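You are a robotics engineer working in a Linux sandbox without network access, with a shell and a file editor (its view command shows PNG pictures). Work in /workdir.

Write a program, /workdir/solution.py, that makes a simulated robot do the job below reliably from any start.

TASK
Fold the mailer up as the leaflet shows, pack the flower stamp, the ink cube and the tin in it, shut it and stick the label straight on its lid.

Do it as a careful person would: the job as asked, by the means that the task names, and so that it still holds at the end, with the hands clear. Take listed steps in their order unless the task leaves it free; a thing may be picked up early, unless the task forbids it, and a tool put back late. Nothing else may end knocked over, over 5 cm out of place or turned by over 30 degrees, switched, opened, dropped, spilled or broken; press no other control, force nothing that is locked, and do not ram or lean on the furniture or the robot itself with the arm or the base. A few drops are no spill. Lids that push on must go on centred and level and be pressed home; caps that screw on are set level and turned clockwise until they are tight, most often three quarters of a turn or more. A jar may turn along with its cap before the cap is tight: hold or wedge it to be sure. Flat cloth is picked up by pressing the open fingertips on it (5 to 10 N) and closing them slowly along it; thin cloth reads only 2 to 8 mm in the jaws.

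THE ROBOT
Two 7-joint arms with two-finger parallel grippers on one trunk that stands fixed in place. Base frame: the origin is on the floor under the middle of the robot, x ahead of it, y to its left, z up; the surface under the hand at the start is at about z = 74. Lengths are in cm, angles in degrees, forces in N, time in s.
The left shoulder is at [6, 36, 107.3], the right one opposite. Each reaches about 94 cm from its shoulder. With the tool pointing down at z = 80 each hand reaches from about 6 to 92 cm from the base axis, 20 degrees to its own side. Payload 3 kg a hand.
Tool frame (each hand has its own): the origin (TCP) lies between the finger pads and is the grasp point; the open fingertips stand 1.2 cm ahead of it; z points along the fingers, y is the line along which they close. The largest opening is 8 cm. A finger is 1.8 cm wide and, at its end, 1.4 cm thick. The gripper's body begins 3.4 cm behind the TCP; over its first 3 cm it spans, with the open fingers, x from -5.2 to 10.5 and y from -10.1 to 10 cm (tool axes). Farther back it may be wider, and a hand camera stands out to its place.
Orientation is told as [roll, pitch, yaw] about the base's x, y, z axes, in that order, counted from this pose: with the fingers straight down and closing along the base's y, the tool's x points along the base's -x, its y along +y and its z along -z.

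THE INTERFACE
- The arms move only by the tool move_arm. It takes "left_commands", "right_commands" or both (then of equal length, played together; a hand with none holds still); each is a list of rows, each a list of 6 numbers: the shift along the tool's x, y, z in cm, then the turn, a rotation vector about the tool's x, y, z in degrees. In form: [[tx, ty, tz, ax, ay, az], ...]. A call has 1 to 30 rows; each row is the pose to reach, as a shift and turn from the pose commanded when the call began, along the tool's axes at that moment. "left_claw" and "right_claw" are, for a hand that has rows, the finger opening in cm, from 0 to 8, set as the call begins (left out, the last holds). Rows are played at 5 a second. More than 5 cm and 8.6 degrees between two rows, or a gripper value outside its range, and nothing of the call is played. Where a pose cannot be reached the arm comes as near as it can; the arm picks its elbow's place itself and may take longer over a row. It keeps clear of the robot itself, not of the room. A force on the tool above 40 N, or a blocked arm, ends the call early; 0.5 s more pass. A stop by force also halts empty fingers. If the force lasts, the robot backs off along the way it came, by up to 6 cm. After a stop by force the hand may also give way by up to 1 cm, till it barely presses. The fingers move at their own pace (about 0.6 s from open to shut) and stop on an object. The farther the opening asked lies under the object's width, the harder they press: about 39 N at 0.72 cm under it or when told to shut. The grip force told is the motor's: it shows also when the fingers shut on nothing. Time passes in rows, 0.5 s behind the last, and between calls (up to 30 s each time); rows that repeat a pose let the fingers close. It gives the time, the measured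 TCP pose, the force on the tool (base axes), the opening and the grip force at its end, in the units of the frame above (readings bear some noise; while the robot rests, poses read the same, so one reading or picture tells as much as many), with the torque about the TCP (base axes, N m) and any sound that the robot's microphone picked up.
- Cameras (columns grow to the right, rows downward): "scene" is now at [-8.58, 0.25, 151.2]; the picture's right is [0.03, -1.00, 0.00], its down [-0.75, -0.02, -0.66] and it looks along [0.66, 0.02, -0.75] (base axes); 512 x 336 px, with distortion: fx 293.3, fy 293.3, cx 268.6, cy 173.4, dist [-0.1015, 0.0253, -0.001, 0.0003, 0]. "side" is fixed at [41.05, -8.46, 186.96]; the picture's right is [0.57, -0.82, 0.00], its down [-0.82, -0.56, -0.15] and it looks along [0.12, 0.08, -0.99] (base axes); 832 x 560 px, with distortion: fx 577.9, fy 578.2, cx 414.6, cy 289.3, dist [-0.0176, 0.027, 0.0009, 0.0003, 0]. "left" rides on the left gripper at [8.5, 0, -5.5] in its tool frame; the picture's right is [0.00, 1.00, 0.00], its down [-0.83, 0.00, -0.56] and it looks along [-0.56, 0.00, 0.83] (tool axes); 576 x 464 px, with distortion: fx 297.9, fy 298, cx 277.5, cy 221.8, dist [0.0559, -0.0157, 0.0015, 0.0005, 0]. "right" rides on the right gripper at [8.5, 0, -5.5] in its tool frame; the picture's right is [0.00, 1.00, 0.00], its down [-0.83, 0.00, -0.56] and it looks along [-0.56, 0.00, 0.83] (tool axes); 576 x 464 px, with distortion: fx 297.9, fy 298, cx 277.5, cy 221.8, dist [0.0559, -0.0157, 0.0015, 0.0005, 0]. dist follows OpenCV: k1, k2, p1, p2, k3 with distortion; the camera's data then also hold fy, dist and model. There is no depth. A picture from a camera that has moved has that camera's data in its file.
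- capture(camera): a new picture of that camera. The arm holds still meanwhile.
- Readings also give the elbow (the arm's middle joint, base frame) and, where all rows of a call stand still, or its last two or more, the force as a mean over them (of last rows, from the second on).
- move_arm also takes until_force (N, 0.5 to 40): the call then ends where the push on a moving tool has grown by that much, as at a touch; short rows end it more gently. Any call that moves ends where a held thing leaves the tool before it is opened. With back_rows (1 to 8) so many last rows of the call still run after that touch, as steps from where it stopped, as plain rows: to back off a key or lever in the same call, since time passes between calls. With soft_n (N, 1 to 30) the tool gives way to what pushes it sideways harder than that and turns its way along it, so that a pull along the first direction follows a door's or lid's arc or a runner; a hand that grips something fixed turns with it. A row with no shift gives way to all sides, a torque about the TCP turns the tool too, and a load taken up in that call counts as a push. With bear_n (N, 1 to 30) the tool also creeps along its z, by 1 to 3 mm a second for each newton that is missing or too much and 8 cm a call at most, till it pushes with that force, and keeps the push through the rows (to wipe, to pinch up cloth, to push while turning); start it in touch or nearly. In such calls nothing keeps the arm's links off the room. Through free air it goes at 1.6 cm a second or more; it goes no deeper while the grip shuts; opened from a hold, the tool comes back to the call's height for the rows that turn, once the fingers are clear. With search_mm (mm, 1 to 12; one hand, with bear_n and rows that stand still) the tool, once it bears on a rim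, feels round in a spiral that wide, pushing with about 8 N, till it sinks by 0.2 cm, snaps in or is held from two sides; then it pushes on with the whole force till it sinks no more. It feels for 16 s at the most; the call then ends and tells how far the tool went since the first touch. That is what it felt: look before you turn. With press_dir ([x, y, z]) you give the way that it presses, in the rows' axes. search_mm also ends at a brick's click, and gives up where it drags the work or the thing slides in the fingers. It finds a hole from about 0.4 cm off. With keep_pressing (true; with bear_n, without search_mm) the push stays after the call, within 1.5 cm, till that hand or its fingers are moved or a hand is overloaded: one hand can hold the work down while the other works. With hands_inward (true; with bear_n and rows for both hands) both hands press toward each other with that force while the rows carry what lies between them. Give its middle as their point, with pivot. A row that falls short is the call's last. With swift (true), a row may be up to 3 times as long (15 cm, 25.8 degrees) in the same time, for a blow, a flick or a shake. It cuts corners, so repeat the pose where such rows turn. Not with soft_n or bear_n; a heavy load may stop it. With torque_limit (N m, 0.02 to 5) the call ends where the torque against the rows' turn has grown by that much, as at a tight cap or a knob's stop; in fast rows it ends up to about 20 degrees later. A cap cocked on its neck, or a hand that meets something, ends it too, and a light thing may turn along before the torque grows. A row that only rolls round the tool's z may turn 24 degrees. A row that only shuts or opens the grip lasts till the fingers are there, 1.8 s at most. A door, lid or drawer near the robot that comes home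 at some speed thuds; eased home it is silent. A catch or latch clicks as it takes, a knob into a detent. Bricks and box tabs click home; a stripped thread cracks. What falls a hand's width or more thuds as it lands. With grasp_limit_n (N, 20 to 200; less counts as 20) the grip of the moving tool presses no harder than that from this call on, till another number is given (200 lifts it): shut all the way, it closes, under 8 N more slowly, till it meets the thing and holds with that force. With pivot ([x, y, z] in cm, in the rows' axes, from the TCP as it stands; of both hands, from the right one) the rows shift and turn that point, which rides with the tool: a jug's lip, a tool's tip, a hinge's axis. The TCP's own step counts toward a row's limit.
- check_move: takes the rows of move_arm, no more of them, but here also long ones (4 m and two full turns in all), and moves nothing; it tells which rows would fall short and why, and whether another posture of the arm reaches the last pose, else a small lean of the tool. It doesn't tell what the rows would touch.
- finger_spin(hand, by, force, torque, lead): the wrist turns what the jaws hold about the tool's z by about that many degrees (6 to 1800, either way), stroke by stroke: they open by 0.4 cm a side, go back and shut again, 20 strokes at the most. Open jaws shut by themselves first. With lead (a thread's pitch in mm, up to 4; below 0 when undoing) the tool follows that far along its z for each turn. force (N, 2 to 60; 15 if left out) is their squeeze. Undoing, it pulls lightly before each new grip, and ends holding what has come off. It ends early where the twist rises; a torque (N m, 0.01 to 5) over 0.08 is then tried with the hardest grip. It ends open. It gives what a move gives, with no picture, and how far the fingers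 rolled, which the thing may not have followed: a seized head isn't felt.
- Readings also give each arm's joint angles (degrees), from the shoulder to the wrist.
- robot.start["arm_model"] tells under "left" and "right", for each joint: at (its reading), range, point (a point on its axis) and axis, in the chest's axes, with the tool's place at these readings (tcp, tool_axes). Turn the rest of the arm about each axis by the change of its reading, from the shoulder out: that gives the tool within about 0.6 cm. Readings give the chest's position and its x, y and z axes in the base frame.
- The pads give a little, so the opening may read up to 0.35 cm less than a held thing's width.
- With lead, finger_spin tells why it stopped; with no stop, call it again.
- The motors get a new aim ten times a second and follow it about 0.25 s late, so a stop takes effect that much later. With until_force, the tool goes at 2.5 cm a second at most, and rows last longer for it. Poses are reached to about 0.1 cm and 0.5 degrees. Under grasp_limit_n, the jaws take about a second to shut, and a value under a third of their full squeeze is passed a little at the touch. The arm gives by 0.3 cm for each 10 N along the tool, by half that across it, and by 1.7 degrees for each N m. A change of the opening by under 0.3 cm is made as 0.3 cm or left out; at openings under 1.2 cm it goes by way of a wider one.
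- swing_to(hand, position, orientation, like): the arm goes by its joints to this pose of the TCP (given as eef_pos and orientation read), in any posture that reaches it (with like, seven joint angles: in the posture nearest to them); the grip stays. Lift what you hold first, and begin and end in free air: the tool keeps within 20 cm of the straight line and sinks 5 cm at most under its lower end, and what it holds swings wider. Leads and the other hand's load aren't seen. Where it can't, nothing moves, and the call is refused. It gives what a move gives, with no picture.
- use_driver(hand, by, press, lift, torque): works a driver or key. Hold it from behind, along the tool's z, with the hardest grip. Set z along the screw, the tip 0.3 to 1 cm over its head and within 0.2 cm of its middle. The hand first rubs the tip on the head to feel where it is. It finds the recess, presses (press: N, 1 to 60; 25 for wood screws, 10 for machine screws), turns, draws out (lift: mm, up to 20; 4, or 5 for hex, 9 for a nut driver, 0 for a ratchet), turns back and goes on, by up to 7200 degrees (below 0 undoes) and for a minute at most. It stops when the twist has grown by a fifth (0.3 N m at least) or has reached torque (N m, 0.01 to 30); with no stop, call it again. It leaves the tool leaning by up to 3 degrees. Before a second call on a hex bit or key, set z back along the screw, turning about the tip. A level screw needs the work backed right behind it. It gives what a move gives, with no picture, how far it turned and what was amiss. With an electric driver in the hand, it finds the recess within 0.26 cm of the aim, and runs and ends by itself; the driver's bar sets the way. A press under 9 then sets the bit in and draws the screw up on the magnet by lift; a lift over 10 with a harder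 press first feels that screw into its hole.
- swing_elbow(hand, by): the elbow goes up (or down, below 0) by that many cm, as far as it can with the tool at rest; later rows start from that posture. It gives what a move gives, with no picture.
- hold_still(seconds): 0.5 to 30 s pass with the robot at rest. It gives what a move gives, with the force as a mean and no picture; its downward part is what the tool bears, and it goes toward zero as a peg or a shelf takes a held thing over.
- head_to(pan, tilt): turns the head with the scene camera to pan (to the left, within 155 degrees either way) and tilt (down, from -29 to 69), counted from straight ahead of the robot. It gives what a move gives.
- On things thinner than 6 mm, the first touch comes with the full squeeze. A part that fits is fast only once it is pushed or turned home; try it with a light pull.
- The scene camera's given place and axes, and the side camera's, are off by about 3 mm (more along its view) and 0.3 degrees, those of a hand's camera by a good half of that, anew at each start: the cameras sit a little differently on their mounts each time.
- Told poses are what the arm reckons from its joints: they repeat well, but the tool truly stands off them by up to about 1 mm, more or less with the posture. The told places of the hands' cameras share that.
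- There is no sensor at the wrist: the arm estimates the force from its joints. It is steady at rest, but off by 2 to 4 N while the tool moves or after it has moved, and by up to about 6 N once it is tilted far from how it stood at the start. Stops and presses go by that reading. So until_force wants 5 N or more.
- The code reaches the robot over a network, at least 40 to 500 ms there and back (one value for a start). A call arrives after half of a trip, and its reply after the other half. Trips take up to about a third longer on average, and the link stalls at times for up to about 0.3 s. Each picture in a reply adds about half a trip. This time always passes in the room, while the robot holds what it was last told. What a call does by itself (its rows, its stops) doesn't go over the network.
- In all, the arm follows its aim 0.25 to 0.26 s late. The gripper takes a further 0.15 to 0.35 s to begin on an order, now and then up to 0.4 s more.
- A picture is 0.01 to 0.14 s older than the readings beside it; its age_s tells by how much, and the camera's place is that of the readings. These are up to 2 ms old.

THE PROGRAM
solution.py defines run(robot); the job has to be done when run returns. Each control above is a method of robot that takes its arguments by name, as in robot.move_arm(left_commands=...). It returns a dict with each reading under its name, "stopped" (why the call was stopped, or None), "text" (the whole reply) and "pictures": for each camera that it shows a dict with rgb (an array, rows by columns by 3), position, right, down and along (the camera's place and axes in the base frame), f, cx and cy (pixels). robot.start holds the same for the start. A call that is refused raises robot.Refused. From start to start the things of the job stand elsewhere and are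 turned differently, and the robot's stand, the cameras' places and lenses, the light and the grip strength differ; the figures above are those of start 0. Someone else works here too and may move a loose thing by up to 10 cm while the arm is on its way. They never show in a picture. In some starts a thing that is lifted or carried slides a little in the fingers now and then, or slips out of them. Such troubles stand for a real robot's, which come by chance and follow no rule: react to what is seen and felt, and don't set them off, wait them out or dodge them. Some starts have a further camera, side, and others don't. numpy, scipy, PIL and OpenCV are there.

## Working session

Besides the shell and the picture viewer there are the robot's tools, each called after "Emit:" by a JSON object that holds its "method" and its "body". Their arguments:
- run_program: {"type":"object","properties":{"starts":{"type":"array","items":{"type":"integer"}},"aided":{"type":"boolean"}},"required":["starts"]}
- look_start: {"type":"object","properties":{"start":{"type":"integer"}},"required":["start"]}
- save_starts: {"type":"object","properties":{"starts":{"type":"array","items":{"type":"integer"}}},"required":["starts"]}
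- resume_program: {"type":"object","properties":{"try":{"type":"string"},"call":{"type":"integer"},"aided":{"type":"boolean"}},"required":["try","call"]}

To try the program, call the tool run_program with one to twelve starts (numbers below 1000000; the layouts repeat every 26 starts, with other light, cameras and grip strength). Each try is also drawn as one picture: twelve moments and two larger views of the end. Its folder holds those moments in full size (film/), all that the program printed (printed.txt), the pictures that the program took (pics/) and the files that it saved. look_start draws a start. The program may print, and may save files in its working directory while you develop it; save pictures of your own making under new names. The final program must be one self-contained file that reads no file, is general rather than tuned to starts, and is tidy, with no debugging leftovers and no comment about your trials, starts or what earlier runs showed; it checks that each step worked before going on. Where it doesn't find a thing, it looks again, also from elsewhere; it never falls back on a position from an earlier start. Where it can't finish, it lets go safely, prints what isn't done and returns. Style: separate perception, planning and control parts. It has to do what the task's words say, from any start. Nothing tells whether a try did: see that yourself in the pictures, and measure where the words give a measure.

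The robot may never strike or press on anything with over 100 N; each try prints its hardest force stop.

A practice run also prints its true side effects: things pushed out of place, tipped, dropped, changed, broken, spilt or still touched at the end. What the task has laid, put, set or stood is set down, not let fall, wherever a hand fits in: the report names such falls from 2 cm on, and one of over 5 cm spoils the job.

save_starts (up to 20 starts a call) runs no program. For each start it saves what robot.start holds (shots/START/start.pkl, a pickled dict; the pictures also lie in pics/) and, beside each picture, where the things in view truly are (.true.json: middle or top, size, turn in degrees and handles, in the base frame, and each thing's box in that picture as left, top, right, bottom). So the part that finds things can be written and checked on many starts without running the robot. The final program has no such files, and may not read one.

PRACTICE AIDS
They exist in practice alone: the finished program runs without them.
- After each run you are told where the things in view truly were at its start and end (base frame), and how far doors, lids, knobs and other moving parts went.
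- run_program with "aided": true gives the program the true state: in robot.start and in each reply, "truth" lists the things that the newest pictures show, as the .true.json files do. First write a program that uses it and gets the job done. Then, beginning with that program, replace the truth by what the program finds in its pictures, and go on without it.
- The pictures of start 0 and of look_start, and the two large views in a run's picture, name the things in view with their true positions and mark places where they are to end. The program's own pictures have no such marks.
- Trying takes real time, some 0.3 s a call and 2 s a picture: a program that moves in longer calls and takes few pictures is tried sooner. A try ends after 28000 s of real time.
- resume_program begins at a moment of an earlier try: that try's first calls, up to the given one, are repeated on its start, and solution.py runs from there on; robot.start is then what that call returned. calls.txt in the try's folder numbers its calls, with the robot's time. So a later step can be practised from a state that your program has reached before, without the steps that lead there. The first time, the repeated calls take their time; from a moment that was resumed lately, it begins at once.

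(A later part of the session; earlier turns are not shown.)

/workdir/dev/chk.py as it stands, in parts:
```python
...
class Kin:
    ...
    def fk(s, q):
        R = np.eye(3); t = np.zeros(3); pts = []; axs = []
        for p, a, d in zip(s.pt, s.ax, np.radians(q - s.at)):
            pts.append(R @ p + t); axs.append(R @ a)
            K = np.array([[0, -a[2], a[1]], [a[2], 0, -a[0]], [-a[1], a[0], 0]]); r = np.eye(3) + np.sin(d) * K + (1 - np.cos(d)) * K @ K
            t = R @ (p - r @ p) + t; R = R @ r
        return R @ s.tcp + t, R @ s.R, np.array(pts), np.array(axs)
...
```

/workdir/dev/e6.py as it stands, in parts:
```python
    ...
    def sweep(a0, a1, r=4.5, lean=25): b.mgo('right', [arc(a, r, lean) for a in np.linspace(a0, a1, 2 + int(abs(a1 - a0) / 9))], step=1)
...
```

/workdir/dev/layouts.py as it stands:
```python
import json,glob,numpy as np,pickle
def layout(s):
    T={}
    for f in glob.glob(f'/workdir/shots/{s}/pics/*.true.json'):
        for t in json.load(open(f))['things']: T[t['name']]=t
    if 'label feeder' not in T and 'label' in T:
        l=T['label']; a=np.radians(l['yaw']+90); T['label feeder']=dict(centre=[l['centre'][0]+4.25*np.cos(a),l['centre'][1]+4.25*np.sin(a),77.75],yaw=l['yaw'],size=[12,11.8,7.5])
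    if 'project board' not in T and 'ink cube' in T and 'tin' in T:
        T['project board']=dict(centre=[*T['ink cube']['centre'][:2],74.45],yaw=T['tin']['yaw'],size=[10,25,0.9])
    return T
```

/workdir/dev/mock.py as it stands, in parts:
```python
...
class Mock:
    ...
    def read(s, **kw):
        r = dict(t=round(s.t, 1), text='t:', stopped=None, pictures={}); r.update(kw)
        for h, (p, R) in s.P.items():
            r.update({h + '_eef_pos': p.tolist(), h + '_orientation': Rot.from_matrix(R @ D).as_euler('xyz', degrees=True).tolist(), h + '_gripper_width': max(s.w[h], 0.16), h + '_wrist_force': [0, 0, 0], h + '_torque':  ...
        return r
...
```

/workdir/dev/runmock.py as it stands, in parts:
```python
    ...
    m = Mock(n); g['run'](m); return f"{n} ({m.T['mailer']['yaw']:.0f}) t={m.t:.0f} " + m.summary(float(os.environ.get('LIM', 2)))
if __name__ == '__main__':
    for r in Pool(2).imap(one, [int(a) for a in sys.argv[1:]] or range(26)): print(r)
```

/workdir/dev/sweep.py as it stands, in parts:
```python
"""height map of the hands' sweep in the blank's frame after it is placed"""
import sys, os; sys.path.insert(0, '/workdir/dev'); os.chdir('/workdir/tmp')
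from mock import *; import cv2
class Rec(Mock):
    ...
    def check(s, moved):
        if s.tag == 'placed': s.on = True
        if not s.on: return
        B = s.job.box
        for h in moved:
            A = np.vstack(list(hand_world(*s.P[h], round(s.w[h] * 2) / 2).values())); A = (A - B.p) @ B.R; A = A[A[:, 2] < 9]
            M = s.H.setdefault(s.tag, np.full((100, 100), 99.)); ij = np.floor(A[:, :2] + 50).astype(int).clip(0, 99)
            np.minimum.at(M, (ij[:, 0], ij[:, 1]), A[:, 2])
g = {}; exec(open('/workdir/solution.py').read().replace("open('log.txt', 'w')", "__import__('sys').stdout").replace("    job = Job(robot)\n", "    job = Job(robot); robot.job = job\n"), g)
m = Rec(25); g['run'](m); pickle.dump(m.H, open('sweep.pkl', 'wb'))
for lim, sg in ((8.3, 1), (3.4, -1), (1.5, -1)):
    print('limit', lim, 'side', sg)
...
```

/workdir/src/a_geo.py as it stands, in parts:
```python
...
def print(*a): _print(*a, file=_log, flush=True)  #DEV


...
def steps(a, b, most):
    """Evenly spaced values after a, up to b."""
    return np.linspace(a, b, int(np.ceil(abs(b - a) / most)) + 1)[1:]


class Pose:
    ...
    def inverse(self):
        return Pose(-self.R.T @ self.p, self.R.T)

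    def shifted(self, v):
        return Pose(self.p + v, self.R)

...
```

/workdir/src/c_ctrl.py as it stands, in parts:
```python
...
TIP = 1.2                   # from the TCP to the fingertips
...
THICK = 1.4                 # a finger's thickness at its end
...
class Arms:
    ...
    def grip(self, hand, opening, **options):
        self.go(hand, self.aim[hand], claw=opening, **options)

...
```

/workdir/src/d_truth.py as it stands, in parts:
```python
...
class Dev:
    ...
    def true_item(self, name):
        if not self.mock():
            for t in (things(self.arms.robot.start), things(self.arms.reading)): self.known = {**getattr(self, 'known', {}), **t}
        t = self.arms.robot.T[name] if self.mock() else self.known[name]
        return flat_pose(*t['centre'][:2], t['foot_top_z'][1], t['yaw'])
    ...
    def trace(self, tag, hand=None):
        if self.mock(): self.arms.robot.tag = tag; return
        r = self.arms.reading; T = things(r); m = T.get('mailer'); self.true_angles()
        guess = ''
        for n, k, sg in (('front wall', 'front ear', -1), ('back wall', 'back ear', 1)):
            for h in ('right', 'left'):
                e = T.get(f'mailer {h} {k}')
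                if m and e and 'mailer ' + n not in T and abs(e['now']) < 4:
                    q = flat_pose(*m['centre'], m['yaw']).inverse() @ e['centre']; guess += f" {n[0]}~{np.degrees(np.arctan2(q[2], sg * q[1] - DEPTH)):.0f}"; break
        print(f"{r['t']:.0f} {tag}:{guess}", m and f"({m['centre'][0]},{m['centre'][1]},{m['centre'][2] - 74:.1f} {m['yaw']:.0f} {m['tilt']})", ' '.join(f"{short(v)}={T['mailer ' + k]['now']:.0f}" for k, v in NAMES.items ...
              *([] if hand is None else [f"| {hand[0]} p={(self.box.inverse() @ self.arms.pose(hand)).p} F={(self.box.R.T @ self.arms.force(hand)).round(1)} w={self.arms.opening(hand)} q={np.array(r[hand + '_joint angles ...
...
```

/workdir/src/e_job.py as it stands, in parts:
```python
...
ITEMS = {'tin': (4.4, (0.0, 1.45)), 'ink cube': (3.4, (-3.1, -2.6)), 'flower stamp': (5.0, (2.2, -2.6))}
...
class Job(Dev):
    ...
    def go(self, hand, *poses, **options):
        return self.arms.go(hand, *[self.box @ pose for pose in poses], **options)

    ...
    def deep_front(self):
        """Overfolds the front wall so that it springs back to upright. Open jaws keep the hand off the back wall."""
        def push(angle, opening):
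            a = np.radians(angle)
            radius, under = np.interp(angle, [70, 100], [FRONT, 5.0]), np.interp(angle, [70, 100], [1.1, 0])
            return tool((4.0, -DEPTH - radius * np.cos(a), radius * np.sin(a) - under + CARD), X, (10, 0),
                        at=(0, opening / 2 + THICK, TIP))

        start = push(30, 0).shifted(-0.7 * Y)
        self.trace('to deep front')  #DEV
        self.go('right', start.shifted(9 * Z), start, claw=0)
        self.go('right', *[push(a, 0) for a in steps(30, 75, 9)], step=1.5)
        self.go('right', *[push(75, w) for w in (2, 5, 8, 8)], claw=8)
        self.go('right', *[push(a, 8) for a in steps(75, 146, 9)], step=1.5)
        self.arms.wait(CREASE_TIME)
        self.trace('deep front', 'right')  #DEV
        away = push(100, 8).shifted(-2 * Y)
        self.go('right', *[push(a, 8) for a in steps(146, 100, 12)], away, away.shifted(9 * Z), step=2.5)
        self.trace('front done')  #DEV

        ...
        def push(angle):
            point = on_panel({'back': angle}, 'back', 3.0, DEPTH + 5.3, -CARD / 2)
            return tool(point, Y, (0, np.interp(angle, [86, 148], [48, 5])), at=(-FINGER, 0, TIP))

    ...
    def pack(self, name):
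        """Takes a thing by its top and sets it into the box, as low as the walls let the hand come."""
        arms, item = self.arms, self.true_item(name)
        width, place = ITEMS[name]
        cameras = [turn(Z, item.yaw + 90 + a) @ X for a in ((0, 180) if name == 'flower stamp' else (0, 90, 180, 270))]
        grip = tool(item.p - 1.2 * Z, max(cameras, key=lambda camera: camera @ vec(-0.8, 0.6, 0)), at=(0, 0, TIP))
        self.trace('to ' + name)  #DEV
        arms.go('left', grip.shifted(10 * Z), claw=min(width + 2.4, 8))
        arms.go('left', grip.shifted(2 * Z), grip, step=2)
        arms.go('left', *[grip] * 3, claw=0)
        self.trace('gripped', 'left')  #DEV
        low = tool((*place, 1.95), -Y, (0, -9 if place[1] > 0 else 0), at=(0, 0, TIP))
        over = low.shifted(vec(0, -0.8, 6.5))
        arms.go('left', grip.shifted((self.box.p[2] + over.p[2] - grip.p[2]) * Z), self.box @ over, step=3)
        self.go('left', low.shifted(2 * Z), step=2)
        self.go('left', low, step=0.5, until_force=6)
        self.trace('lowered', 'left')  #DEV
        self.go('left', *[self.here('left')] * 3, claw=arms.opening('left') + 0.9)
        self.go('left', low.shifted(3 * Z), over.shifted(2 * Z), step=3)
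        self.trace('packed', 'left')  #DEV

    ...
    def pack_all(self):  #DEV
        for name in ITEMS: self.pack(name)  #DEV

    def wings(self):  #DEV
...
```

```bash
cd /workdir && ./L 1 210 | sed 's/ q=.*//' | sed 's/ 0.1 -9[01] 0)/)/' | grep -v -E ' (60|at) (back|front) ear| ear back|rocked -|to (front|pinch|deep)'
```

```text
/workdir/runs/050_start25 06:18:40
== lift_front call 0
20 edge beyond 0.01 floor 0.03: (50.1,-3.6,0.1 -84 0)  | r p=[  5.   -12.86   1.28] F=[-0.9 -0.2 -2.4] w=0.0
24 36: (50.3,-3.6,0.1 -83 0) F=33 | r p=[  5.02 -11.73   4.58] F=[ 2.  -1.7 -0.7] w=0.0
26 72: (50.3,-3.6,0.1 -83 0) F=70 | r p=[ 5.17 -8.76  6.52] F=[-2.1 -2.1  0.8] w=0.0
32 front over: (50.3,-3.6,0.1 -83 0) F=103 | r p=[ 5.32 -5.6   5.56] F=[-0.5 -0.4  1.1] w=0.0
40 front up: f~57 (50.3,-3.6,0.1 -83 0) 
== place_blank call 14
50 pinched: (48.2,-4.2,0.2 -83 0) F=89 | r p=[ 5.04 -5.81  4.91] F=[-0.5  1.7 -1.6] w=0.16
52 placed: (43.1,-5.3,0.2 -90 1) F=89
60 pressed: (43.1,-5.3,0.2 -90 1) F=89
62 half: (45.0,-5.4,4.7 -90 45) F=60 B=40 lid=5 | r p=[ 5.13 -0.95 13.46] F=[ 0.2 -1.4 -1.8] w=0.16
72 over: (51.4,-5.4,5.6 -90 112) F=13 B=112 | r p=[ 5.14 13.41 14.83] F=[2.  0.5 1. ] w=0.16
77 unpressed: (49.8,-5.3,6.2 -90 77) F=39 B=75
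81 down: (43.1,-5.3,0.2 -90 1) F=89 B=50
83 open: (44.7,-5.1,0.1 -89 0) F=42 B=51
84 free: (44.7,-5.1,0.1 -89 0) F=42 B=51
== first_half call 32
107 deep front: f~30 (44.8,-5.1,0.1 -89 0) B=39 | r p=[4.3  3.71 4.09] F=[-1.1  0.2  0. ] w=7.97
110 front done: (44.8,-5.1,0.1 -89 0) F=30 B=41
120 behind: f~30 (44.8,-5.1,0.1 -89 0) B=83 lid=2 | r p=[ 3.05  9.43 20.81] F=[-0.9  1.8 -2.3] w=0.0
123 B88: f~30 (44.8,-5.1,0.1 -89 0) B=85 | r p=[3.08 8.02 5.39] F=[-0.3  2.4 -1.1] w=0.0
124 B120: f~30 (44.8,-5.2,0.1 -89 0) B=122 | r p=[3.08 4.64 5.42] F=[ 1.2  2.5 -1.3] w=0.0
132 deep back: (44.8,-5.2,0.1 -89 0) B=147 lid=2 Lbe=-14 Rbe=-14 | r p=[3.   2.56 4.18] F=[-1.9  3.6  2.9] w=0.0
135 back done: f~31 (44.7,-5.2,0.1 -89 0) B=85
140 away: (44.8,-5.2,0.1 -89 0) F=30 B=85
== left_half call 53
170 deep back ear: (44.8,-5.1,0.1 -89 0) F=30 B=73 Lbe=150 | l p=[-2.27  2.16  4.05] F=[-0.3 -1.4 -0.1] w=6.03
189 deep front ear: (44.8,-5.1,0.1 -89 0) F=30 B=73 Lfe=-2 Lbe=88 | l p=[-2.11 -2.7   4.25] F=[-0.3  0.4 -1. ] w=6.03
192 ears done: b~73 (44.8,-5.1,0.1 -89 0) F=30 Lfe=-2 Lbe=88
201 back righted: f~30 b~85 (44.8,-5.1,0.1 -89 0) Lbe=88 | l p=[-17.47   4.27  14.58] F=[ 2.2 -0.7  0.4] w=8.0
207 front righted: b~85 (44.8,-5.1,0.1 -89 0) F=30 Lfe=-2 Lbe=88 | l p=[-4.07 -8.25 11.17] F=[-0.3 -0.1 -0.6] w=6.0
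218 edge beyond 0.17 floor 0.04: f~30 b~85 (44.8,-5.2,0.1 -89 0) Lbe=88 | l p=[-22.58  -1.02   1.31] F=[-2.4 -0.2 -0.4] w=0.0
221 36: f~30 b~85 (44.8,-5.2,0.1 -89 0) Lt=13 Li=22 Lbe=88 | l p=[-21.41  -1.     4.77] F=[-9.1 -2.9  3.6] w=0.0
221 holder: f~30 b~85 (44.8,-5.2,0.1 -89 0) Lt=13 Li=22 Lbe=88 | r p=[18.07 -1.05  1.53] F=[ 1.7 -1.  26. ] w=5.48
227 over: f~31 b~85 (44.8,-5.2,0.1 -89 0) Lt=9 Li=124 Lbe=88 | l p=[-13.13  -1.03   5.08] F=[-1.5  0.9  1. ] w=0.0
229 inner up: f~31 b~85 (44.8,-5.2,0.1 -89 0) Li=68 Lbe=88 | l p=[-18.17  -1.01   9.54] F=[-0.  -1.2 -0.1] w=0.0
237 pinched: f~31 b~85 (44.8,-5.2,0.1 -89 0) Li=89 Lbe=88 | l p=[-15.22  -0.95   5.63] F=[-2.1 -0.5  4.4] w=0.16
239 30: f~29 b~85 (44.8,-5.2,0.1 -89 0) Lo=23 Lt=2 Li=72 Lbe=88 | l p=[-13.98  -1.     8.28] F=[-4.3 -1.4 -0.7] w=0.16
240 60: f~31 b~85 (44.8,-5.2,0.1 -89 0) Lo=53 Li=52 Lbe=88 | l p=[-11.06  -0.97  10.78] F=[-6.2 -2.   5.8] w=0.19
245 88: f~31 b~85 (44.8,-5.2,0.1 -89 0) Lo=83 Lt=-3 Li=32 Lbe=89 | l p=[-7.32 -0.99 11.86] F=[-4.2 -0.8 11.6] w=0.22
248 opened: f~31 b~85 (44.8,-5.2,0.1 -89 0) Lo=44 Li=55 Lbe=88 | l p=[-7.36 -0.97 12.01] F=[-1.   0.6  0.6] w=4.77
250 free: f~31 b~85 (44.8,-5.2,0.1 -89 0) Lo=44 Li=55 Lbe=88 | l p=[-17.46  -1.01  13.36] F=[ 0.5 -0.3  0.1] w=4.77
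253 raised 45: f~28 b~85 (44.8,-5.2,0.1 -89 0) Lo=71 Lt=5 Li=95 Lbe=88 | l p=[-11.25  -0.97   6.19] F=[-1.4 -1.7  1.3] w=5.07
255 raised 90: f~31 b~85 (44.8,-5.2,0.1 -89 0) Lo=90 Lt=2 Li=68 Lbe=90 | l p=[-7.5  -1.    7.71] F=[-2.  -0.9  1.5] w=5.08
258 upright: f~28 (44.8,-5.2,0.1 -89 0) B=85 Lo=90 Lt=6 Li=106 Lbe=90 | l p=[-6.12 -1.04  6.17] F=[-0.6 -0.5  1.6] w=5.08
259 down: f~28 (44.8,-5.2,0.1 -89 0) B=85 Lo=89 Lt=8 Li=116 Lbe=89 | l p=[-6.16 -0.97  4.98] F=[ 0.1 -0.3  1.2] w=5.08
266 rolled: f~31 b~85 (44.8,-5.2,0.1 -89 0) Lo=90 Lt=46 Li=129 Lbe=90 | l p=[-8.14 -0.98  3.53] F=[ 2.  -1.3 -0.6] w=0.99
   >> 269.6 ['heard: click, click']
270 pressed: f~31 b~85 (44.8,-5.2,0.1 -89 0) Lo=90 Lt=89 Li=90 Lbe=91 | l p=[-8.14 -0.93  2.97] F=[-4.2 -2.8 19.4] w=0.87
275 rocked 6: f~31 b~87 (44.8,-5.2,0.1 -89 0) Lo=90 Lt=90 Li=90 Lbe=90 | l p=[-8.31 -0.92  2.99] F=[ 1.9 -0.  10.2] w=0.91
280 squeezed: f~31 b~87 (44.8,-5.2,0.2 -89 0) Lo=90 Lt=90 Li=90 Lbe=90 | l p=[-8.29 -0.9   2.96] F=[-3.9  0.1 12.2] w=0.6
284 released: f~31 b~87 (44.8,-5.2,0.1 -89 0) Lo=90 Lt=89 Li=90 Lbe=90 | l p=[-8.2  -0.98 11.54] F=[ 0.5  0.5 -0.4] w=3.01
== move_over call 113
290 wall taken: (44.8,-5.2,0.1 -89 0) F=30 B=87 Lo=90 Lt=90 Li=90 Lbe=90 | l p=[-8.37 -0.91  5.71] F=[-0.2 -1.1  1.2] w=0.63
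295 slid: (43.0,1.9,0.1 -90 0) F=30 B=87 Lo=90 Lt=89 Li=91 Lbe=90 | l p=[-8.29 -0.9  11.72] F=[-1.1  0.9 -0.9] w=4.03
305 wall held: (43.0,1.9,0.1 -90 0) F=30 B=87 Lo=90 Lt=89 Li=91 Lbe=91 | l p=[-9.36 -2.45  7.15] F=[-2.8 -4.5 20. ] w=0.0
== right_half call 121
322 deep back ear: f~28 (43.1,1.8,0.1 -90 0) B=87 lid=-6 Lo=90 Lt=88 Li=91 Lbe=91 Rbe=157 | r p=[2.23 2.13 4.11] F=[-0.3 -2.6 -0.5] w=5.98
342 deep front ear: (43.1,1.7,0.1 -90 0) F=27 B=87 Lo=90 Lt=88 Li=91 Lbe=91 Rfe=-2 Rbe=92 | r p=[ 2.04 -2.78  4.26] F=[-0.8  0.  -1.4] w=5.98
345 ears done: f~27 (43.1,1.7,0.1 -90 0) Lo=90 Lt=88 Li=91 Lbe=91 Rfe=-2 Rbe=92
   >> 350.8 ['stopped in row 12 (right hand): the force on the tool passed its limit at 40 N (the readings are from after the stop); the commanded pose is now the measured one']
355 edge beyond 0.15 floor 0.06: (43.1,1.9,0.1 -90 0) F=27 Lo=90 Lt=88 Li=91 Lbe=90 | r p=[22.6  -1.    1.23] F=[ 0.2 -0.4 -1.7] w=0.0
358 36: (43.1,2.1,0.1 -90 0) F=27 Lo=90 Lt=88 Li=91 Lbe=91 Rt=16 Ri=18 | r p=[21.3  -0.98  4.78] F=[ 3.2 -0.1  0.5] w=0.0
358 holder: (43.1,2.1,0.1 -90 0) F=27 Lo=90 Lt=88 Li=91 Lbe=91 Rt=16 Ri=18 | l p=[-10.15  -2.39   6.9 ] F=[-3.8 -0.4  2.1] w=0.0
364 over: f~27 (43.1,1.9,0.1 -90 0) Lo=90 Lt=88 Li=91 Lbe=90 Rt=13 Ri=119 Rbe=92 | r p=[13.21 -0.99  5.18] F=[ 1.  -0.9 -0.1] w=0.0
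366 inner up: f~27 (43.1,1.8,0.1 -89 0) Lo=90 Lt=88 Li=91 Lbe=90 Rt=5 Ri=65 | r p=[18.16 -1.03  9.63] F=[-0.1 -0.4  0.4] w=0.0
374 pinched: f~26 (43.3,1.7,0.1 -90 0) Lo=90 Lt=88 Li=91 Lbe=90 Rt=5 Ri=85 Rbe=92 | r p=[15.21 -1.01  5.5 ] F=[-3.1 -0.4 -0.4] w=0.16
376 30: f~26 (43.3,1.9,0.1 -90 0) Lo=90 Lt=88 Li=91 Lbe=90 Ro=25 Rt=6 Ri=65 Rbe=92 | r p=[13.89 -1.02  8.31] F=[ 0.5  0.2 -1.5] w=0.16
378 60: f~26 (43.3,1.9,0.1 -90 0) Lo=90 Lt=88 Li=91 Lbe=91 Ro=55 Rt=4 Ri=44 Rbe=92 | r p=[10.97 -1.   10.84] F=[ 1.6 -0.8  2. ] w=0.18
382 88: f~26 (43.3,1.9,0.1 -90 0) Lo=90 Lt=88 Li=91 Lbe=91 Ro=84 Ri=24 Rbe=92 | r p=[ 7.28 -0.97 11.79] F=[ 2.  -3.  12.2] w=0.18
385 opened: f~26 (43.3,1.9,0.1 -90 0) Lo=90 Lt=88 Li=91 Lbe=90 Ro=44 Rt=5 Ri=53 Rbe=92 | r p=[ 7.31 -0.98 11.84] F=[ 1.1 -0.2  1. ] w=4.83
387 free: (43.3,1.6,0.1 -90 0) F=27 Lo=90 Lt=88 Li=91 Lbe=90 Rt=5 Ri=53 | r p=[17.44 -0.99 13.29] F=[-2.2  0.9  1. ] w=4.83
390 raised 45: f~27 (43.3,1.8,0.1 -90 0) Lo=90 Lt=88 Li=91 Lbe=90 Ro=72 Rt=9 Ri=89 Rbe=92 | r p=[11.24 -0.98  6.32] F=[-0.6  1.4 -0.1] w=4.83
392 raised 90: f~25 (43.4,1.8,0.1 -90 0) Lo=90 Lt=88 Li=91 Lbe=90 Ro=90 Rt=6 Ri=61 Rbe=92 | r p=[ 7.46 -0.99  7.78] F=[ 0.   0.6 -1.7] w=4.83
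395 upright: f~27 (43.4,1.8,0.1 -90 0) Lo=90 Lt=88 Li=91 Lbe=90 Ro=90 Rt=11 Ri=101 Rbe=92 | r p=[ 6.13 -1.02  6.22] F=[ 1.5 -0.5 -0.5] w=4.84
396 down: f~27 (43.4,1.8,0.1 -90 0) Lo=90 Lt=88 Li=91 Lbe=90 Ro=90 Rt=12 Ri=112 Rbe=92 | r p=[ 6.11 -1.06  5.02] F=[ 0.1 -2.8  1.2] w=4.83
   >> 402.5 ['stopped in row 1 (right hand): the held thing left the tool; the commanded pose is now the measured one']
404 rolled: f~26 (43.4,1.7,0.1 -90 0) Lo=90 Lt=88 Li=91 Lbe=90 Ro=90 Rt=46 Ri=129 Rbe=90 | r p=[ 8.19 -1.02  3.59] F=[-1.6  0.4 -1.7] w=0.87
408 pressed: f~26 (43.5,1.7,0.1 -90 0) Lo=90 Lt=88 Li=91 Lbe=90 Ro=90 Rt=63 Ri=113 Rbe=90 | r p=[ 8.16 -0.95  3.18] F=[ 3.1 -4.8 19.1] w=0.93
   >> 409.8 ['stopped in row 6 (right hand): the held thing left the tool; the commanded pose is now the measured one']
   >> 414.5 ['heard: click, click']
414 rocked 6: f~26 (43.5,1.8,0.1 -90 0) Lo=90 Lt=88 Li=91 Lbe=90 Ro=90 Rt=89 Ri=92 Rbe=90 | r p=[ 8.3  -0.89  3.  ] F=[-4.  -1.9  8.8] w=0.89
419 squeezed: f~26 (43.5,1.9,0.1 -90 0) Lo=90 Lt=88 Li=91 Lbe=90 Ro=90 Rt=90 Ri=90 Rbe=90 | r p=[ 8.14 -0.86  3.  ] F=[ 1.9  0.6 11.4] w=0.63
423 released: f~26 (43.6,1.7,0.1 -90 0) Lo=90 Lt=88 Li=91 Lbe=90 Ro=90 Rt=89 Ri=90 Rbe=90 | r p=[ 8.19 -0.91 11.43] F=[-2.2 -0.4 -2.1] w=3.02
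== pack_all call 175
429 to tin: (43.6,1.7,0.1 -90 0) Lo=90 Lt=88 Lbe=90 Ro=90 Rt=89 Rbe=90
435 gripped: f~26 (43.6,1.7,0.1 -90 0) Lo=90 Lt=88 Li=91 Lbe=90 Rt=89 | l p=[-27.25   1.31   2.59] F=[0.3 0.1 2.1] w=4.25
442 lowered: (43.6,1.7,0.1 -90 0) F=27 B=89 Lo=90 Lt=88 Li=91 Lbe=90 Ro=90 Rt=89 Ri=90 Rbe=90 | l p=[0.01 1.32 3.22] F=[-1.   0.2  1.4] w=4.25
444 packed: (43.6,1.7,0.1 -90 0) B=89 Lt=88 Li=91 Ro=90 Rt=89 Ri=90 | l p=[ 0.03  0.41 11.56] F=[-1.2 -0.3 -0.7] w=5.15
444 to ink cube: (43.6,1.7,0.1 -90 0) B=89 Lt=88 Li=91 Ro=90 Rt=89 Ri=90
   >> 448.9 ['stopped in row 5 (left hand): the force on the tool passed its limit at 40 N (the readings are from after the stop); the commanded pose is now the measured one']
['line 839, in run', 'e 1, in <module>', 'line 825, in pack_all', 'line 796, in pack', 'line 256, in go', 'line 226, in move', 'line 252, in _play', "    raise Trouble('a move was cut short')", '<run_path>.Trou
== end call 185
```

```bash
cd /workdir && sed -n '133,143p;174,186p' runs/050_start25/calls.txt | tr '\n' ';'; grep -A0 -E '^(345|355|358) ' runs/050_start25/log.txt | sed 's/.*|//'; ls runs/050_start25 runs/050_start25/film | tr '\n' ' '; cat runs/050_start25/printed.txt | head -5
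```

```text
133 345.1 s move_arm;134 345.2 s capture;135 347.8 s move_arm;136 350.8 s move_arm;137 351.7 s move_arm;138 355.0 s move_arm;139 358.5 s move_arm;140 362.3 s move_arm;141 364.5 s hold_still;142 365.9 s move_arm;143 367.5 s move_arm;174 426.1 s move_arm;175 429.2 s move_arm;176 431.2 s move_arm;177 432.8 s move_arm;178 435.0 s move_arm;179 438.5 s move_arm;180 439.7 s move_arm;181 441.5 s move_arm;182 443.2 s move_arm;183 444.4 s move_arm;184 447.1 s move_arm;185 448.9 s move_arm;345 ears done: f~27 (43.1,1.7,0.1 -90 0) Lo=90 Lt=88 Li=91 Lbe=91 Rfe=-2 Rbe=92
--
 r p=[22.6  -1.    1.23] F=[ 0.2 -0.4 -1.7] w=0.0 q=[-106  -30  143  147   69   18  -27]
 r p=[21.3  -0.98  4.78] F=[ 3.2 -0.1  0.5] w=0.0 q=[-96 -25 132 150  56  22 -16]
 l p=[-10.15  -2.39   6.9 ] F=[-3.8 -0.4  2.1] w=0.0 q=[  52   15  -24  149  100   43 -131]
runs/050_start25: calls.txt deep.pkl film film.png left_ears.pkl log.txt over.pkl pics printed.txt right_ears.pkl solution.py walls.pkl  runs/050_start25/film: 00_0s.png 01_24s.png 02_50s.png 03_77s.png 04_101s.png 05_132s.png 06_149s.png 07_191s.png 08_230s.png 09_303s.png 10_364s.png 11_449s.png 
```

View /workdir/runs/050_start25/film.png

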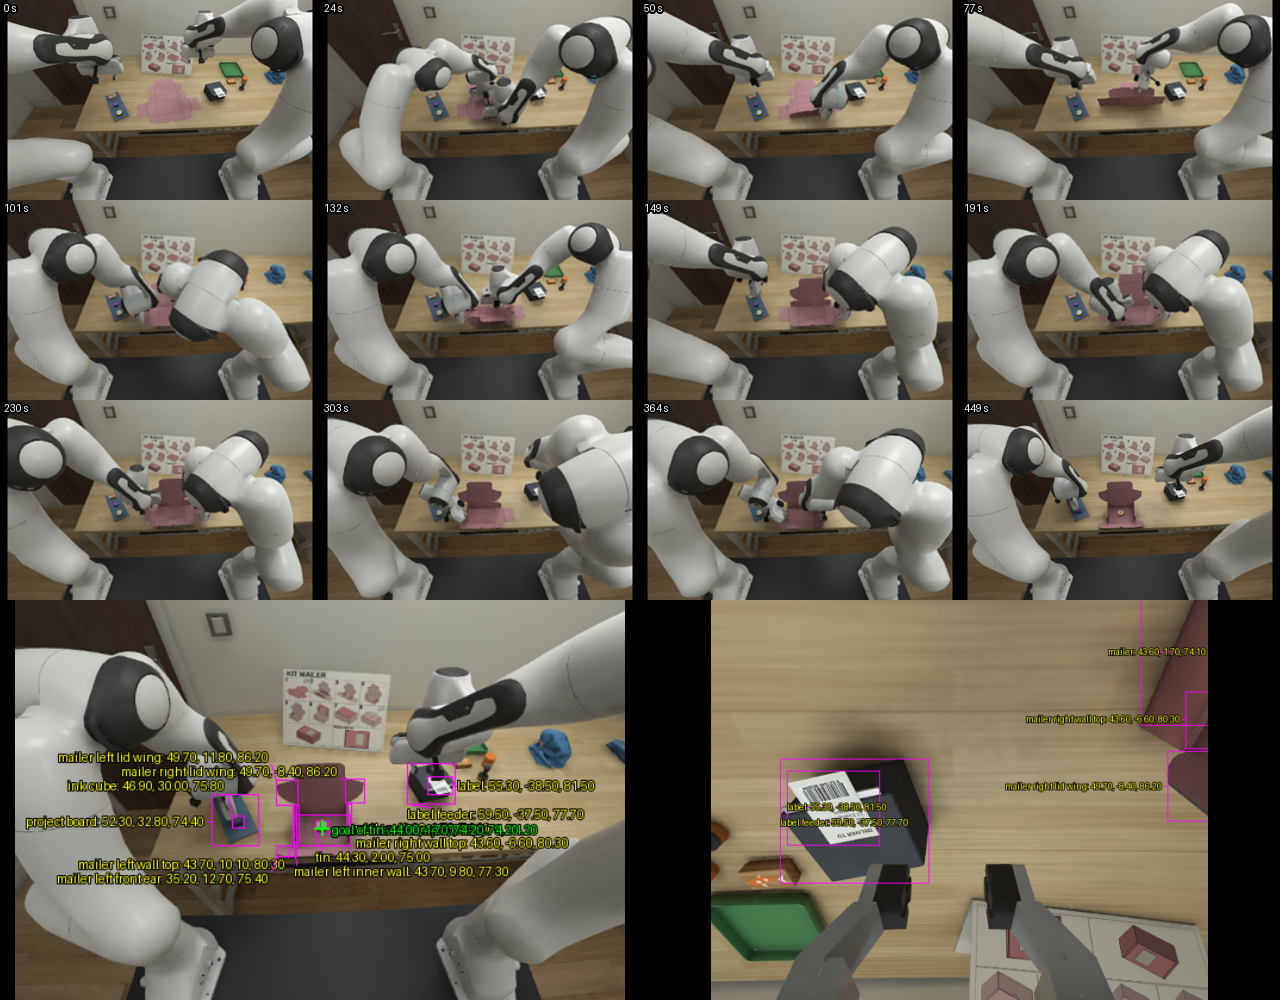

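```bash
cd /workdir && grep ' q=' runs/050_start25/log.txt | sed -E 's/^([0-9]+ [^:]*):.*\| (.) p=(\[[^]]*\]).* q=/\1 \2 /' | tr -s ' ' | awk 'NR%2==1' | cut -c1-70 | paste - - | column -t -s$'\t'
```

```text
bash: column: command not found
```

```bash
cd /workdir && grep ' q=' runs/050_start25/log.txt | sed -E 's/^([0-9]+ [^:]{0,12})[^:]*:.*\| (.) p=.* q=/\1 \2/' | tr -s ' ' | awk 'NR%2==1' | paste - - - 
```

```text
20 edge beyond r[ 26 23 7 149 -23 7 50]	26 72 r[ -2 19 33 150 -2 6 25]	50 pinched r[ -1 23 34 147 29 6 -95]
72 over r[ -9 35 32 102 11 71 -68]	120 behind r[ -13 51 52 82 -10 103 -138]	124 B120 r[ -18 46 49 115 -27 58 -133]
158 at back ear l[ 30 28 3 131 90 17 -146]	170 deep back ea l[ 59 32 -8 127 58 5 -23]	177 at front ear l[ 46 20 0 150 8 0 76]
189 deep front e l[ 18 30 25 134 4 10 46]	201 back righted l[-55 31 75 148 14 12 -88]	218 edge beyond l[ 19 23 3 149 -12 7 37]
221 holder r[-103 -36 130 145 87 36 -140]	229 inner up l[ 19 10 11 148 -5 21 36]	239 30 l[ 28 15 7 141 -13 27 49]
245 88 l[ 37 19 7 126 -19 49 60]	250 free l[ 16 3 15 150 49 21 -11]	255 raised 90 l[ 17 21 21 136 95 23 -53]
259 down l[ 60 26 -15 132 18 22 30]	270 pressed l[ 57 28 -13 134 20 18 27]	277 rocked -6 l[ 58 28 -14 134 19 19 28]
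284 released l[ 62 15 -20 137 10 29 34]	295 slid l[ 58 7 -21 148 6 25 30]	309 at back ear r[ -98 -38 129 137 104 45 -147]
322 deep back ea r[-89 -38 139 129 89 21 -45]	330 at front ear r[-94 -24 150 147 77 9 20]	342 deep front e r[-92 -31 142 133 75 31 -4]
355 edge beyond r[-106 -30 143 147 69 18 -27]	358 holder l[ 52 15 -24 149 100 43 -131]	366 inner up r[-80 -17 116 151 39 25 0]
376 30 r[-78 -26 120 145 39 30 7]	382 88 r[-68 -35 114 132 27 48 24]	387 free r[-51 -1 80 155 52 23 -18]
392 raised 90 r[-31 41 67 143 74 -2 -50]	396 down r[ 48 21 -6 140 7 18 36]	408 pressed r[ 46 23 -5 141 7 14 33]
416 rocked -6 r[ 46 24 -5 141 7 14 34]	423 released r[ 49 10 -9 144 2 25 37]	442 lowered l[ 56 28 -13 135 0 9 45]
```

```bash
cd /workdir && python3 - <<'E'
p='src/d_truth.py'; s=open(p).read()
s=s.replace("""        print(f"{r['t']:.0f} {tag}:{guess}",""","""        if getattr(self, 'items', 0): guess = ' '.join(f"{n[:3]}{(self.box.inverse() @ T[n]['centre']).round(1)}/{T[n]['tilt']}" for n in ('tin', 'ink cube', 'flower stamp', 'label') if n in T and n in self.items); m = None; T = {}
        print(f"{r['t']:.0f} {tag}:{guess}",""")
open(p,'w').write(s)
p='src/e_job.py'; s=open(p).read()
s=s.replace("at=(0, opening / 2 + THICK, TIP))\n\n        start = push(30, 0)","at=(0, -opening / 2 - THICK, TIP))\n\n        start = push(25, 0)").replace("steps(30, 75, 9)","steps(25, 75, 9)")
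s=s.replace("""        for name in ITEMS: self.pack(name)  #DEV
""","""        self.items = list(ITEMS)  #DEV
        for name in ITEMS: self.pack(name)  #DEV
        self.items = 0  #DEV
""")
s=s.replace("""        arms.go('left', grip.shifted(2 * Z), grip, step=2)
""","""        self.trace('hover')  #DEV
        moved = self.true_item(name).p - item.p; grip = grip.shifted(moved)  #DEV
        arms.go('left', grip.shifted(8 * Z), grip.shifted(2 * Z), grip, step=2)
""")
s=s.replace("""        self.go('left', low.shifted(2 * Z), step=2)
""","""        self.trace('over', 'left')  #DEV
        self.go('left', low.shifted(2 * Z), step=2)
        self.trace('low+2', 'left')  #DEV
""")
s=s.replace("""        self.go('left', low.shifted(3 * Z), over.shifted(2 * Z), step=3)
""","""        self.trace('opened', 'left')  #DEV
        self.go('left', low.shifted(3 * Z), over.shifted(2 * Z), step=3)
""")
open(p,'w').write(s)
E
./build pack_all
```

```text
(no output)
```

Emit:
{"method": "resume_program", "body": {"try": "runs/050_start25", "call": 175, "aided": true}}

```text
start 25: the program ran to its end; ended at 448 s after 10 calls; force stops 2, the hardest at 40 N; side effects: none; picture: runs/051_start25/film.png
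truly, at the start (base frame, cm): mailer middle [50.1, -3.6, 74.1], turned -84.0 degrees; flower stamp middle [59.6, 36.7, 75.8], turned -58.0 degrees; mailer inside top [50.5, -3.5, 74.2], turned -84.0 degrees; ink cube middle [52.3, 32.8, 75.8], turned -68.0 degrees; tin middle [44.9, 29.0, 75.7], turned -62.0 degrees; label middle [55.3, -38.5, 81.5], turned -76.0 degrees; mailer right back ear middle [60.1, -13.5, 74.1], turned to 0.0 degrees (shut 90.0, open 0.0); mailer right lid wing middle [69.0, -11.6, 74.1], turned to 0.0 degrees (shut 90.0, open 0.0); label feeder middle [59.5, -37.5, 77.7], turned -76.0 degrees; mailer right inner wall middle [52.1, -21.8, 74.1], turned to 0.0 degrees (shut 90.0, open 0.0); mailer right wall top middle [51.8, -18.5, 74.1], turned to 0.0 degrees (shut 90.0, open 0.0); mailer right outer wall middle [51.4, -15.2, 74.1], turned to -0.0 degrees (shut 90.0, open 0.0); mailer back wall middle [59.0, -2.6, 74.1], turned to -0.0 degrees (shut 90.0, open 0.0); mailer lid middle [67.8, -1.6, 74.1], turned to -0.0 degrees (shut 90.0, open 0.0); project board middle [52.3, 32.8, 74.4], turned -62.0 degrees; mailer left inner wall middle [48.1, 14.6, 74.1], turned to 0.0 degrees (shut 90.0, open 0.0)
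truly, at the end (base frame, cm): mailer middle [43.6, 1.7, 74.1], turned -90.0 degrees; flower stamp middle [59.6, 36.7, 75.8], turned -58.0 degrees; mailer inside top [44.0, 1.7, 74.2], turned -90.0 degrees; ink cube middle [46.8, 30.1, 75.8], turned -71.0 degrees; tin middle [45.1, 1.8, 75.0], turned -1.0 degrees; label middle [55.3, -38.5, 81.5], turned -76.0 degrees; project board middle [52.3, 32.8, 74.4], turned -62.0 degrees; mailer right lid wing middle [49.7, -8.4, 86.2], turned to -0.4 degrees (shut 90.0, open 0.0); mailer left lid wing middle [49.6, 11.8, 86.2], turned to 0.6 degrees (shut 90.0, open 0.0); mailer left back ear middle [46.9, 10.1, 77.1], turned to 89.5 degrees (shut 90.0, open 0.0); label feeder middle [59.5, -37.5, 77.7], turned -76.0 degrees; mailer left outer wall middle [43.6, 10.3, 77.2], turned to 89.6 degrees (shut 90.0, open 0.0); mailer left wall top middle [43.6, 10.1, 80.3], turned to 87.9 degrees (shut 90.0, open 0.0); mailer left inner wall middle [43.6, 9.8, 77.3], turned to 91.4 degrees (shut 90.0, open 0.0); mailer right wall top middle [43.6, -6.7, 80.3], turned to 89.3 degrees (shut 90.0, open 0.0); mailer left front ear middle [35.2, 12.6, 75.4], turned to -0.5 degrees (shut 90.0, open 0.0)
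truly, parts that move: mailer right back ear turns from 90 (shut) to 0 (open) degrees: 0 at the start, -13.7 to 157.4 on the way, 89.5 at the end; mailer right lid wing turns from 90 (shut) to 0 (open) degrees: 0 at the start, -0.4 to 0.1 on the way, -0.4 at the end; mailer right inner wall turns from 90 (shut) to 0 (open) degrees: 0 at the start, 0 to 140.4 on the way, 90 at the end; mailer right wall top turns from 90 (shut) to 0 (open) degrees: 0 at the start, -0.9 to 90.5 on the way, 89.3 at the end; mailer right outer wall turns from 90 (shut) to 0 (open) degrees: -0 at the start, -3.1 to 90.4 on the way, 89.5 at the end; mailer back wall turns from 90 (shut) to 0 (open) degrees: -0 at the start, -0 to 147.1 on the way, 89.3 at the end; mailer lid turns from 90 (shut) to 0 (open) degrees: -0 at the start, -7.1 to 4.6 on the way, -0.8 at the end; mailer left inner wall turns from 90 (shut) to 0 (open) degrees: 0 at the start, 0 to 140.8 on the way, 91.4 at the end
```

```bash
cd /workdir && ./L 1 250 | sed 's/ q=.*//'
```

```text
/workdir/runs/051_start25 06:38:57
== pack_all call 0
429 to tin:tin[-27.3   1.3   1.7]/0 ink[-31.1   8.7   1.8]/0 flo[-35.   16.    1.8]/0 None 
430 hover:tin[-27.3   1.3   1.7]/0 ink[-31.1   8.7   1.8]/0 flo[-35.   16.    1.8]/0 None 
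435 gripped:tin[-27.3   1.3   1.8]/0 ink[-31.1   8.7   1.8]/0 flo[-35.   16.    1.8]/0 None  | l p=[-27.3    1.36   2.59] F=[-0.7 -0.1  1.5] w=4.26
438 over:tin[0.  0.6 8.8]/9 ink[-31.1   8.7   1.8]/0 flo[-35.   16.    1.8]/0 None  | l p=[-0.05  0.55  9.66] F=[-0.6 -0.3  0.3] w=4.24
440 low+2:tin[-0.1  1.4  4.4]/9 ink[-31.1   8.7   1.8]/0 flo[-35.   16.    1.8]/0 None  | l p=[-0.08  1.31  5.19] F=[-0.7 -0.3  1.1] w=4.24
441 lowered:tin[-0.1  1.4  2.4]/9 ink[-31.1   8.7   1.8]/0 flo[-35.   16.    1.8]/0 None  | l p=[-0.08  1.32  3.23] F=[-1.2 -0.7  2.3] w=4.24
443 opened:tin[-0.1  1.4  1. ]/0 ink[-31.1   8.7   1.8]/0 flo[-35.   16.    1.8]/0 None  | l p=[-0.08  1.31  3.23] F=[-1.3 -1.1  3.3] w=5.13
444 packed:tin[-0.1  1.4  1. ]/0 ink[-31.1   8.7   1.8]/0 flo[-35.   16.    1.8]/0 None  | l p=[-0.09  0.48 11.64] F=[0.  1.  0.1] w=5.13
444 to ink cube:tin[-0.1  1.4  1. ]/0 ink[-31.1   8.7   1.8]/0 flo[-35.   16.    1.8]/0 None 
446 hover:tin[-0.1  1.5  1. ]/0 ink[-31.1   8.7   1.8]/0 flo[-35.   16.    1.8]/0 None 
   >> 448.3 ['stopped in row 5 (left hand): the force on the tool passed its limit at 40 N (the readings are from after the stop); the commanded pose is now the measured one']
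['line 847, in run', 'e 1, in <module>', 'line 832, in pack_all', 'line 799, in pack', 'line 256, in go', 'line 226, in move', 'line 252, in _play', "    raise Trouble('a move was cut short')", '<run_path>.Trouble: a move was cut short'] [[18.7, 22.9
== end call 10
```

```bash
cd /workdir && tail -2 runs/051_start25/log.txt | cut -c250-500; ls runs/051_start25/film; python3 -c "
import cv2
im=cv2.imread('runs/051_start25/film.png'); print(im.shape); cv2.imwrite('tmp/a.png', im[400:])"
```

```text
9, -11.8, 142.0, 17.3, 16.0, -76.7], [34.6, -11.3, -23.3, 148.6, -6.8, 42.0, 16.9]]

00_0s.png
01_24s.png
02_50s.png
03_72s.png
04_95s.png
05_124s.png
06_158s.png
07_204s.png
08_258s.png
09_303s.png
10_382s.png
11_448s.png
(1000, 1280, 3)
```

View /workdir/tmp/a.png

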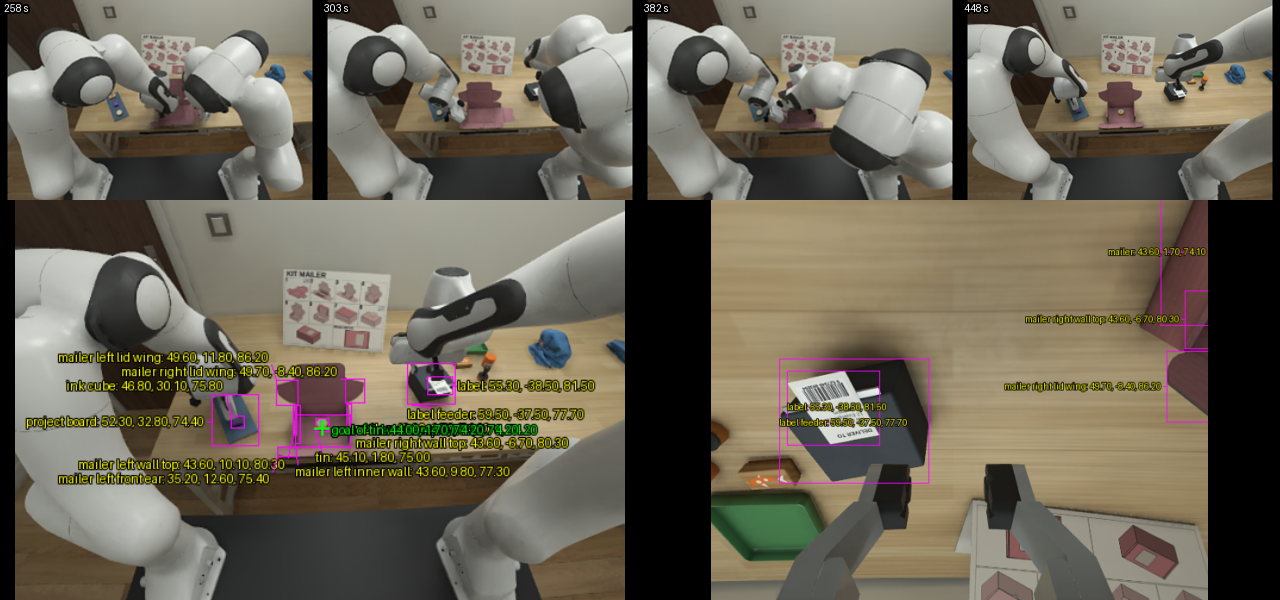

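```bash
cd /workdir && python3 - <<'E'
import sys; sys.path.insert(0,'dev')
from chk import *
S=pickle.load(open('shots/25/start.pkl','rb')); K=Kin(S['arm_model']['left'])
p,R,_,_=K.fk(np.array([18.7,22.9,-11.8,142.0,17.3,16.0,-76.7])); print(p.round(1),R.round(2))
E
tail -3 runs/050_start25/log.txt | cut -c230-400 | tail -2; grep -n "def pack" -A16 src/e_job.py | head -30
```

```text
[52.4 32.8 77.9] [[-0.38  0.93  0.  ]
 [ 0.93  0.38 -0.  ]
 [-0.    0.   -1.  ]]
 short'] [[18.7, 22.7, -11.8, 142.2, 16.5, 16.1, -75.9], [34.6, -11.3, -23.3, 148.6, -6.8, 42.0, 16.9]]

460:    def pack(self, name):
461-        """Takes a thing by its top and sets it into the box, as low as the walls let the hand come."""
462-        arms, item = self.arms, self.true_item(name)
463-        width, place = ITEMS[name]
464-        cameras = [turn(Z, item.yaw + 90 + a) @ X for a in ((0, 180) if name == 'flower stamp' else (0, 90, 180, 270))]
465-        grip = tool(item.p - 1.2 * Z, max(cameras, key=lambda camera: camera @ vec(-0.8, 0.6, 0)), at=(0, 0, TIP))
466-        self.trace('to ' + name)  #DEV
467-        arms.go('left', grip.shifted(10 * Z), claw=min(width + 2.4, 8))
468-        self.trace('hover')  #DEV
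469-        moved = self.true_item(name).p - item.p; grip = grip.shifted(moved)  #DEV
470-        arms.go('left', grip.shifted(8 * Z), grip.shifted(2 * Z), grip, step=2)
471-        arms.go('left', *[grip] * 3, claw=0)
472-        self.trace('gripped', 'left')  #DEV
473-        low = tool((*place, 1.95), -Y, (0, -9 if place[1] > 0 else 0), at=(0, 0, TIP))
474-        over = low.shifted(vec(0, -0.8, 6.5))
475-        arms.go('left', grip.shifted((self.box.p[2] + over.p[2] - grip.p[2]) * Z), self.box @ over, step=3)
476-        self.trace('over', 'left')  #DEV
--
501:    def pack_all(self):  #DEV
502-        self.items = list(ITEMS)  #DEV
503-        for name in ITEMS: self.pack(name)  #DEV
504-        self.items = 0  #DEV
505-
506-    def wings(self):  #DEV
507-        self.hold_wall('left'); self.fold_wing('right'); self.leave_wall('left'); self.look(); self.hold_wall('right'); self.fold_wing('left')  #DEV
```

```bash
cd /workdir && python3 - <<'E'
s=open('dev/sweep.py').read()
s=s.replace("        if not s.on: return\n","        if s.tag == 'slid': s.on = 2\n        if not s.on or s.tag in ('wall taken', 'hover', 'gripped') or s.tag[:6] in ('to tin', 'to ink', 'to flo'): return\n").replace("s.tag == 'placed': s.on = True","s.tag == 'placed': s.on = 1").replace("s.H.setdefault(s.tag,","s.H.setdefault((s.on, s.tag),")
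s=s[:s.index("for lim, sg")]+'''for G in (1, 2):
  for lim, sg in ((8.4, 1), (3.4, -1), (1.5, -1)):
    print('G', G, 'limit', lim, 'side', sg, end=': ')
    for Y in range(-17, 29, 3):
        best = max(((sg * (i - 50 + (sg > 0)), t[1][:10]) for t, M in m.H.items() if t[0] == G for i in range(100) if M[i, Y + 50:Y + 53].min() < lim), default=None)
        if best and best[0] > 12: print(f'Y{Y}:{best[0]} {best[1]}', end='; ')
    print()
'''
open('dev/sweep.py','w').write(s)
E
./build lift_front place_blank first_half left_half move_over right_half pack_all wings "shut_lid('left')"; OMP_NUM_THREADS=1 python3 dev/sweep.py
cat > dev/grid.py <<'E'
import sys, os; sys.path.insert(0, '/workdir/dev'); os.chdir('/workdir/tmp')
from mock import Mock
from multiprocessing import Pool
def one(a):
    c, stages = a
    g = {}; exec(open('/workdir/solution.py').read().replace("open('log.txt', 'w')", "__import__('sys').stdout"), g); g['GOAL'] = g['GOAL2'] = c; g['STAGES'] = stages
    m = Mock(25); m.T.pop('label feeder'); m.T.pop('project board'); m.T['mailer'] = dict(centre=[*c, 74], yaw=-90); g['run'](m)
    W = {}
    for (t, w), v in m.worst.items():
        k = 'reach' if 'reach' in w else w
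        if v < (2 if k == 'reach' else 0.8) and w[2:] not in ('table',) and w[2] != 'j': W.setdefault(w, []).append((v, t))
    return f"{c} " + '; '.join(f'{w} {min(v)[0]:.0f} ' + ','.join(t[:9] for _, t in v[:3]) for w, v in W.items())
if __name__ == '__main__':
    for r in Pool(2).imap(one, [(c, sys.argv[2:]) for c in eval(sys.argv[1])]): print(r)
E
export OMP_NUM_THREADS=1; python3 dev/grid.py "[(x,y) for x in (37,41,45,50) for y in (-18,-10,-3,5)]" place_blank first_half left_half;  python3 dev/grid.py "[(x,y) for x in (37,41,45,50) for y in (-8,0,8,16)]" "hold_wall('left')" right_half wings "shut_lid('left')"
```

```text
G 1 limit 8.4 side 1: Y-17:17 to deep fr; Y-14:22 away; Y-11:22 away; Y-8:23 away; Y-5:30 released; Y-2:30 released; Y1:23 away; Y4:23 away; Y7:22 away; Y10:14 deep back; Y13:14 deep back; 
G 1 limit 3.4 side -1: Y-11:15 back ear b; Y-8:20 free; Y-5:27 free; Y-2:27 front righ; Y1:26 away; Y4:26 away; Y7:15 away; Y13:20 placed; 
G 1 limit 1.5 side -1: Y-8:19 free; Y-5:19 free; Y-2:26 front righ; Y1:19 free; 
G 2 limit 8.4 side 1: Y-17:18 back ear b; Y-14:26 ears done; Y-11:26 ears done; Y-8:24 back ear b; Y-5:34 ears done; Y-2:34 ears done; Y1:34 ears done; Y4:30 wall held; Y7:32 to wing; Y10:30 to wing; Y13:19 wall held; 
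G 2 limit 3.4 side -1: 
G 2 limit 1.5 side -1: 
(37, -18) r.reach -42 to pinch,open,to deep f
(37, -10) r.reach -5 to pinch,open,to deep f
(37, -3) l.reach -145 over,free,back ear ; arms -12 60 back e,deep fron,ears done
(37, 5) l.reach 2 back ear 
(41, -18) r.reach -10 to pinch,open,to deep f
(41, -10) r.reach 2 to deep f
(41, -3) arms -0 60 back e
(41, 5) 
(45, -18) r.reach -0 to deep f,deep fron
(45, -10) 
(45, -3) 
(45, 5) 
(50, -18) arms -5 pressed,down,free; l.reach -57 over,free,away
(50, -10) 
(50, -3) 
(50, 5) r.reach 2 back done
(37, -8) r.reach -2 back ear 
(37, 0) 
(37, 8) l.reach 2 released,wing done
(37, 16) l.reach -4 ,released,wing done
(41, -8) 
(41, 0) 
(41, 8) 
(41, 16) 
(45, -8) 
(45, 0) 
(45, 8) 
(45, 16) 
(50, -8) 
(50, 0) 
(50, 8) 
(50, 16) 
```

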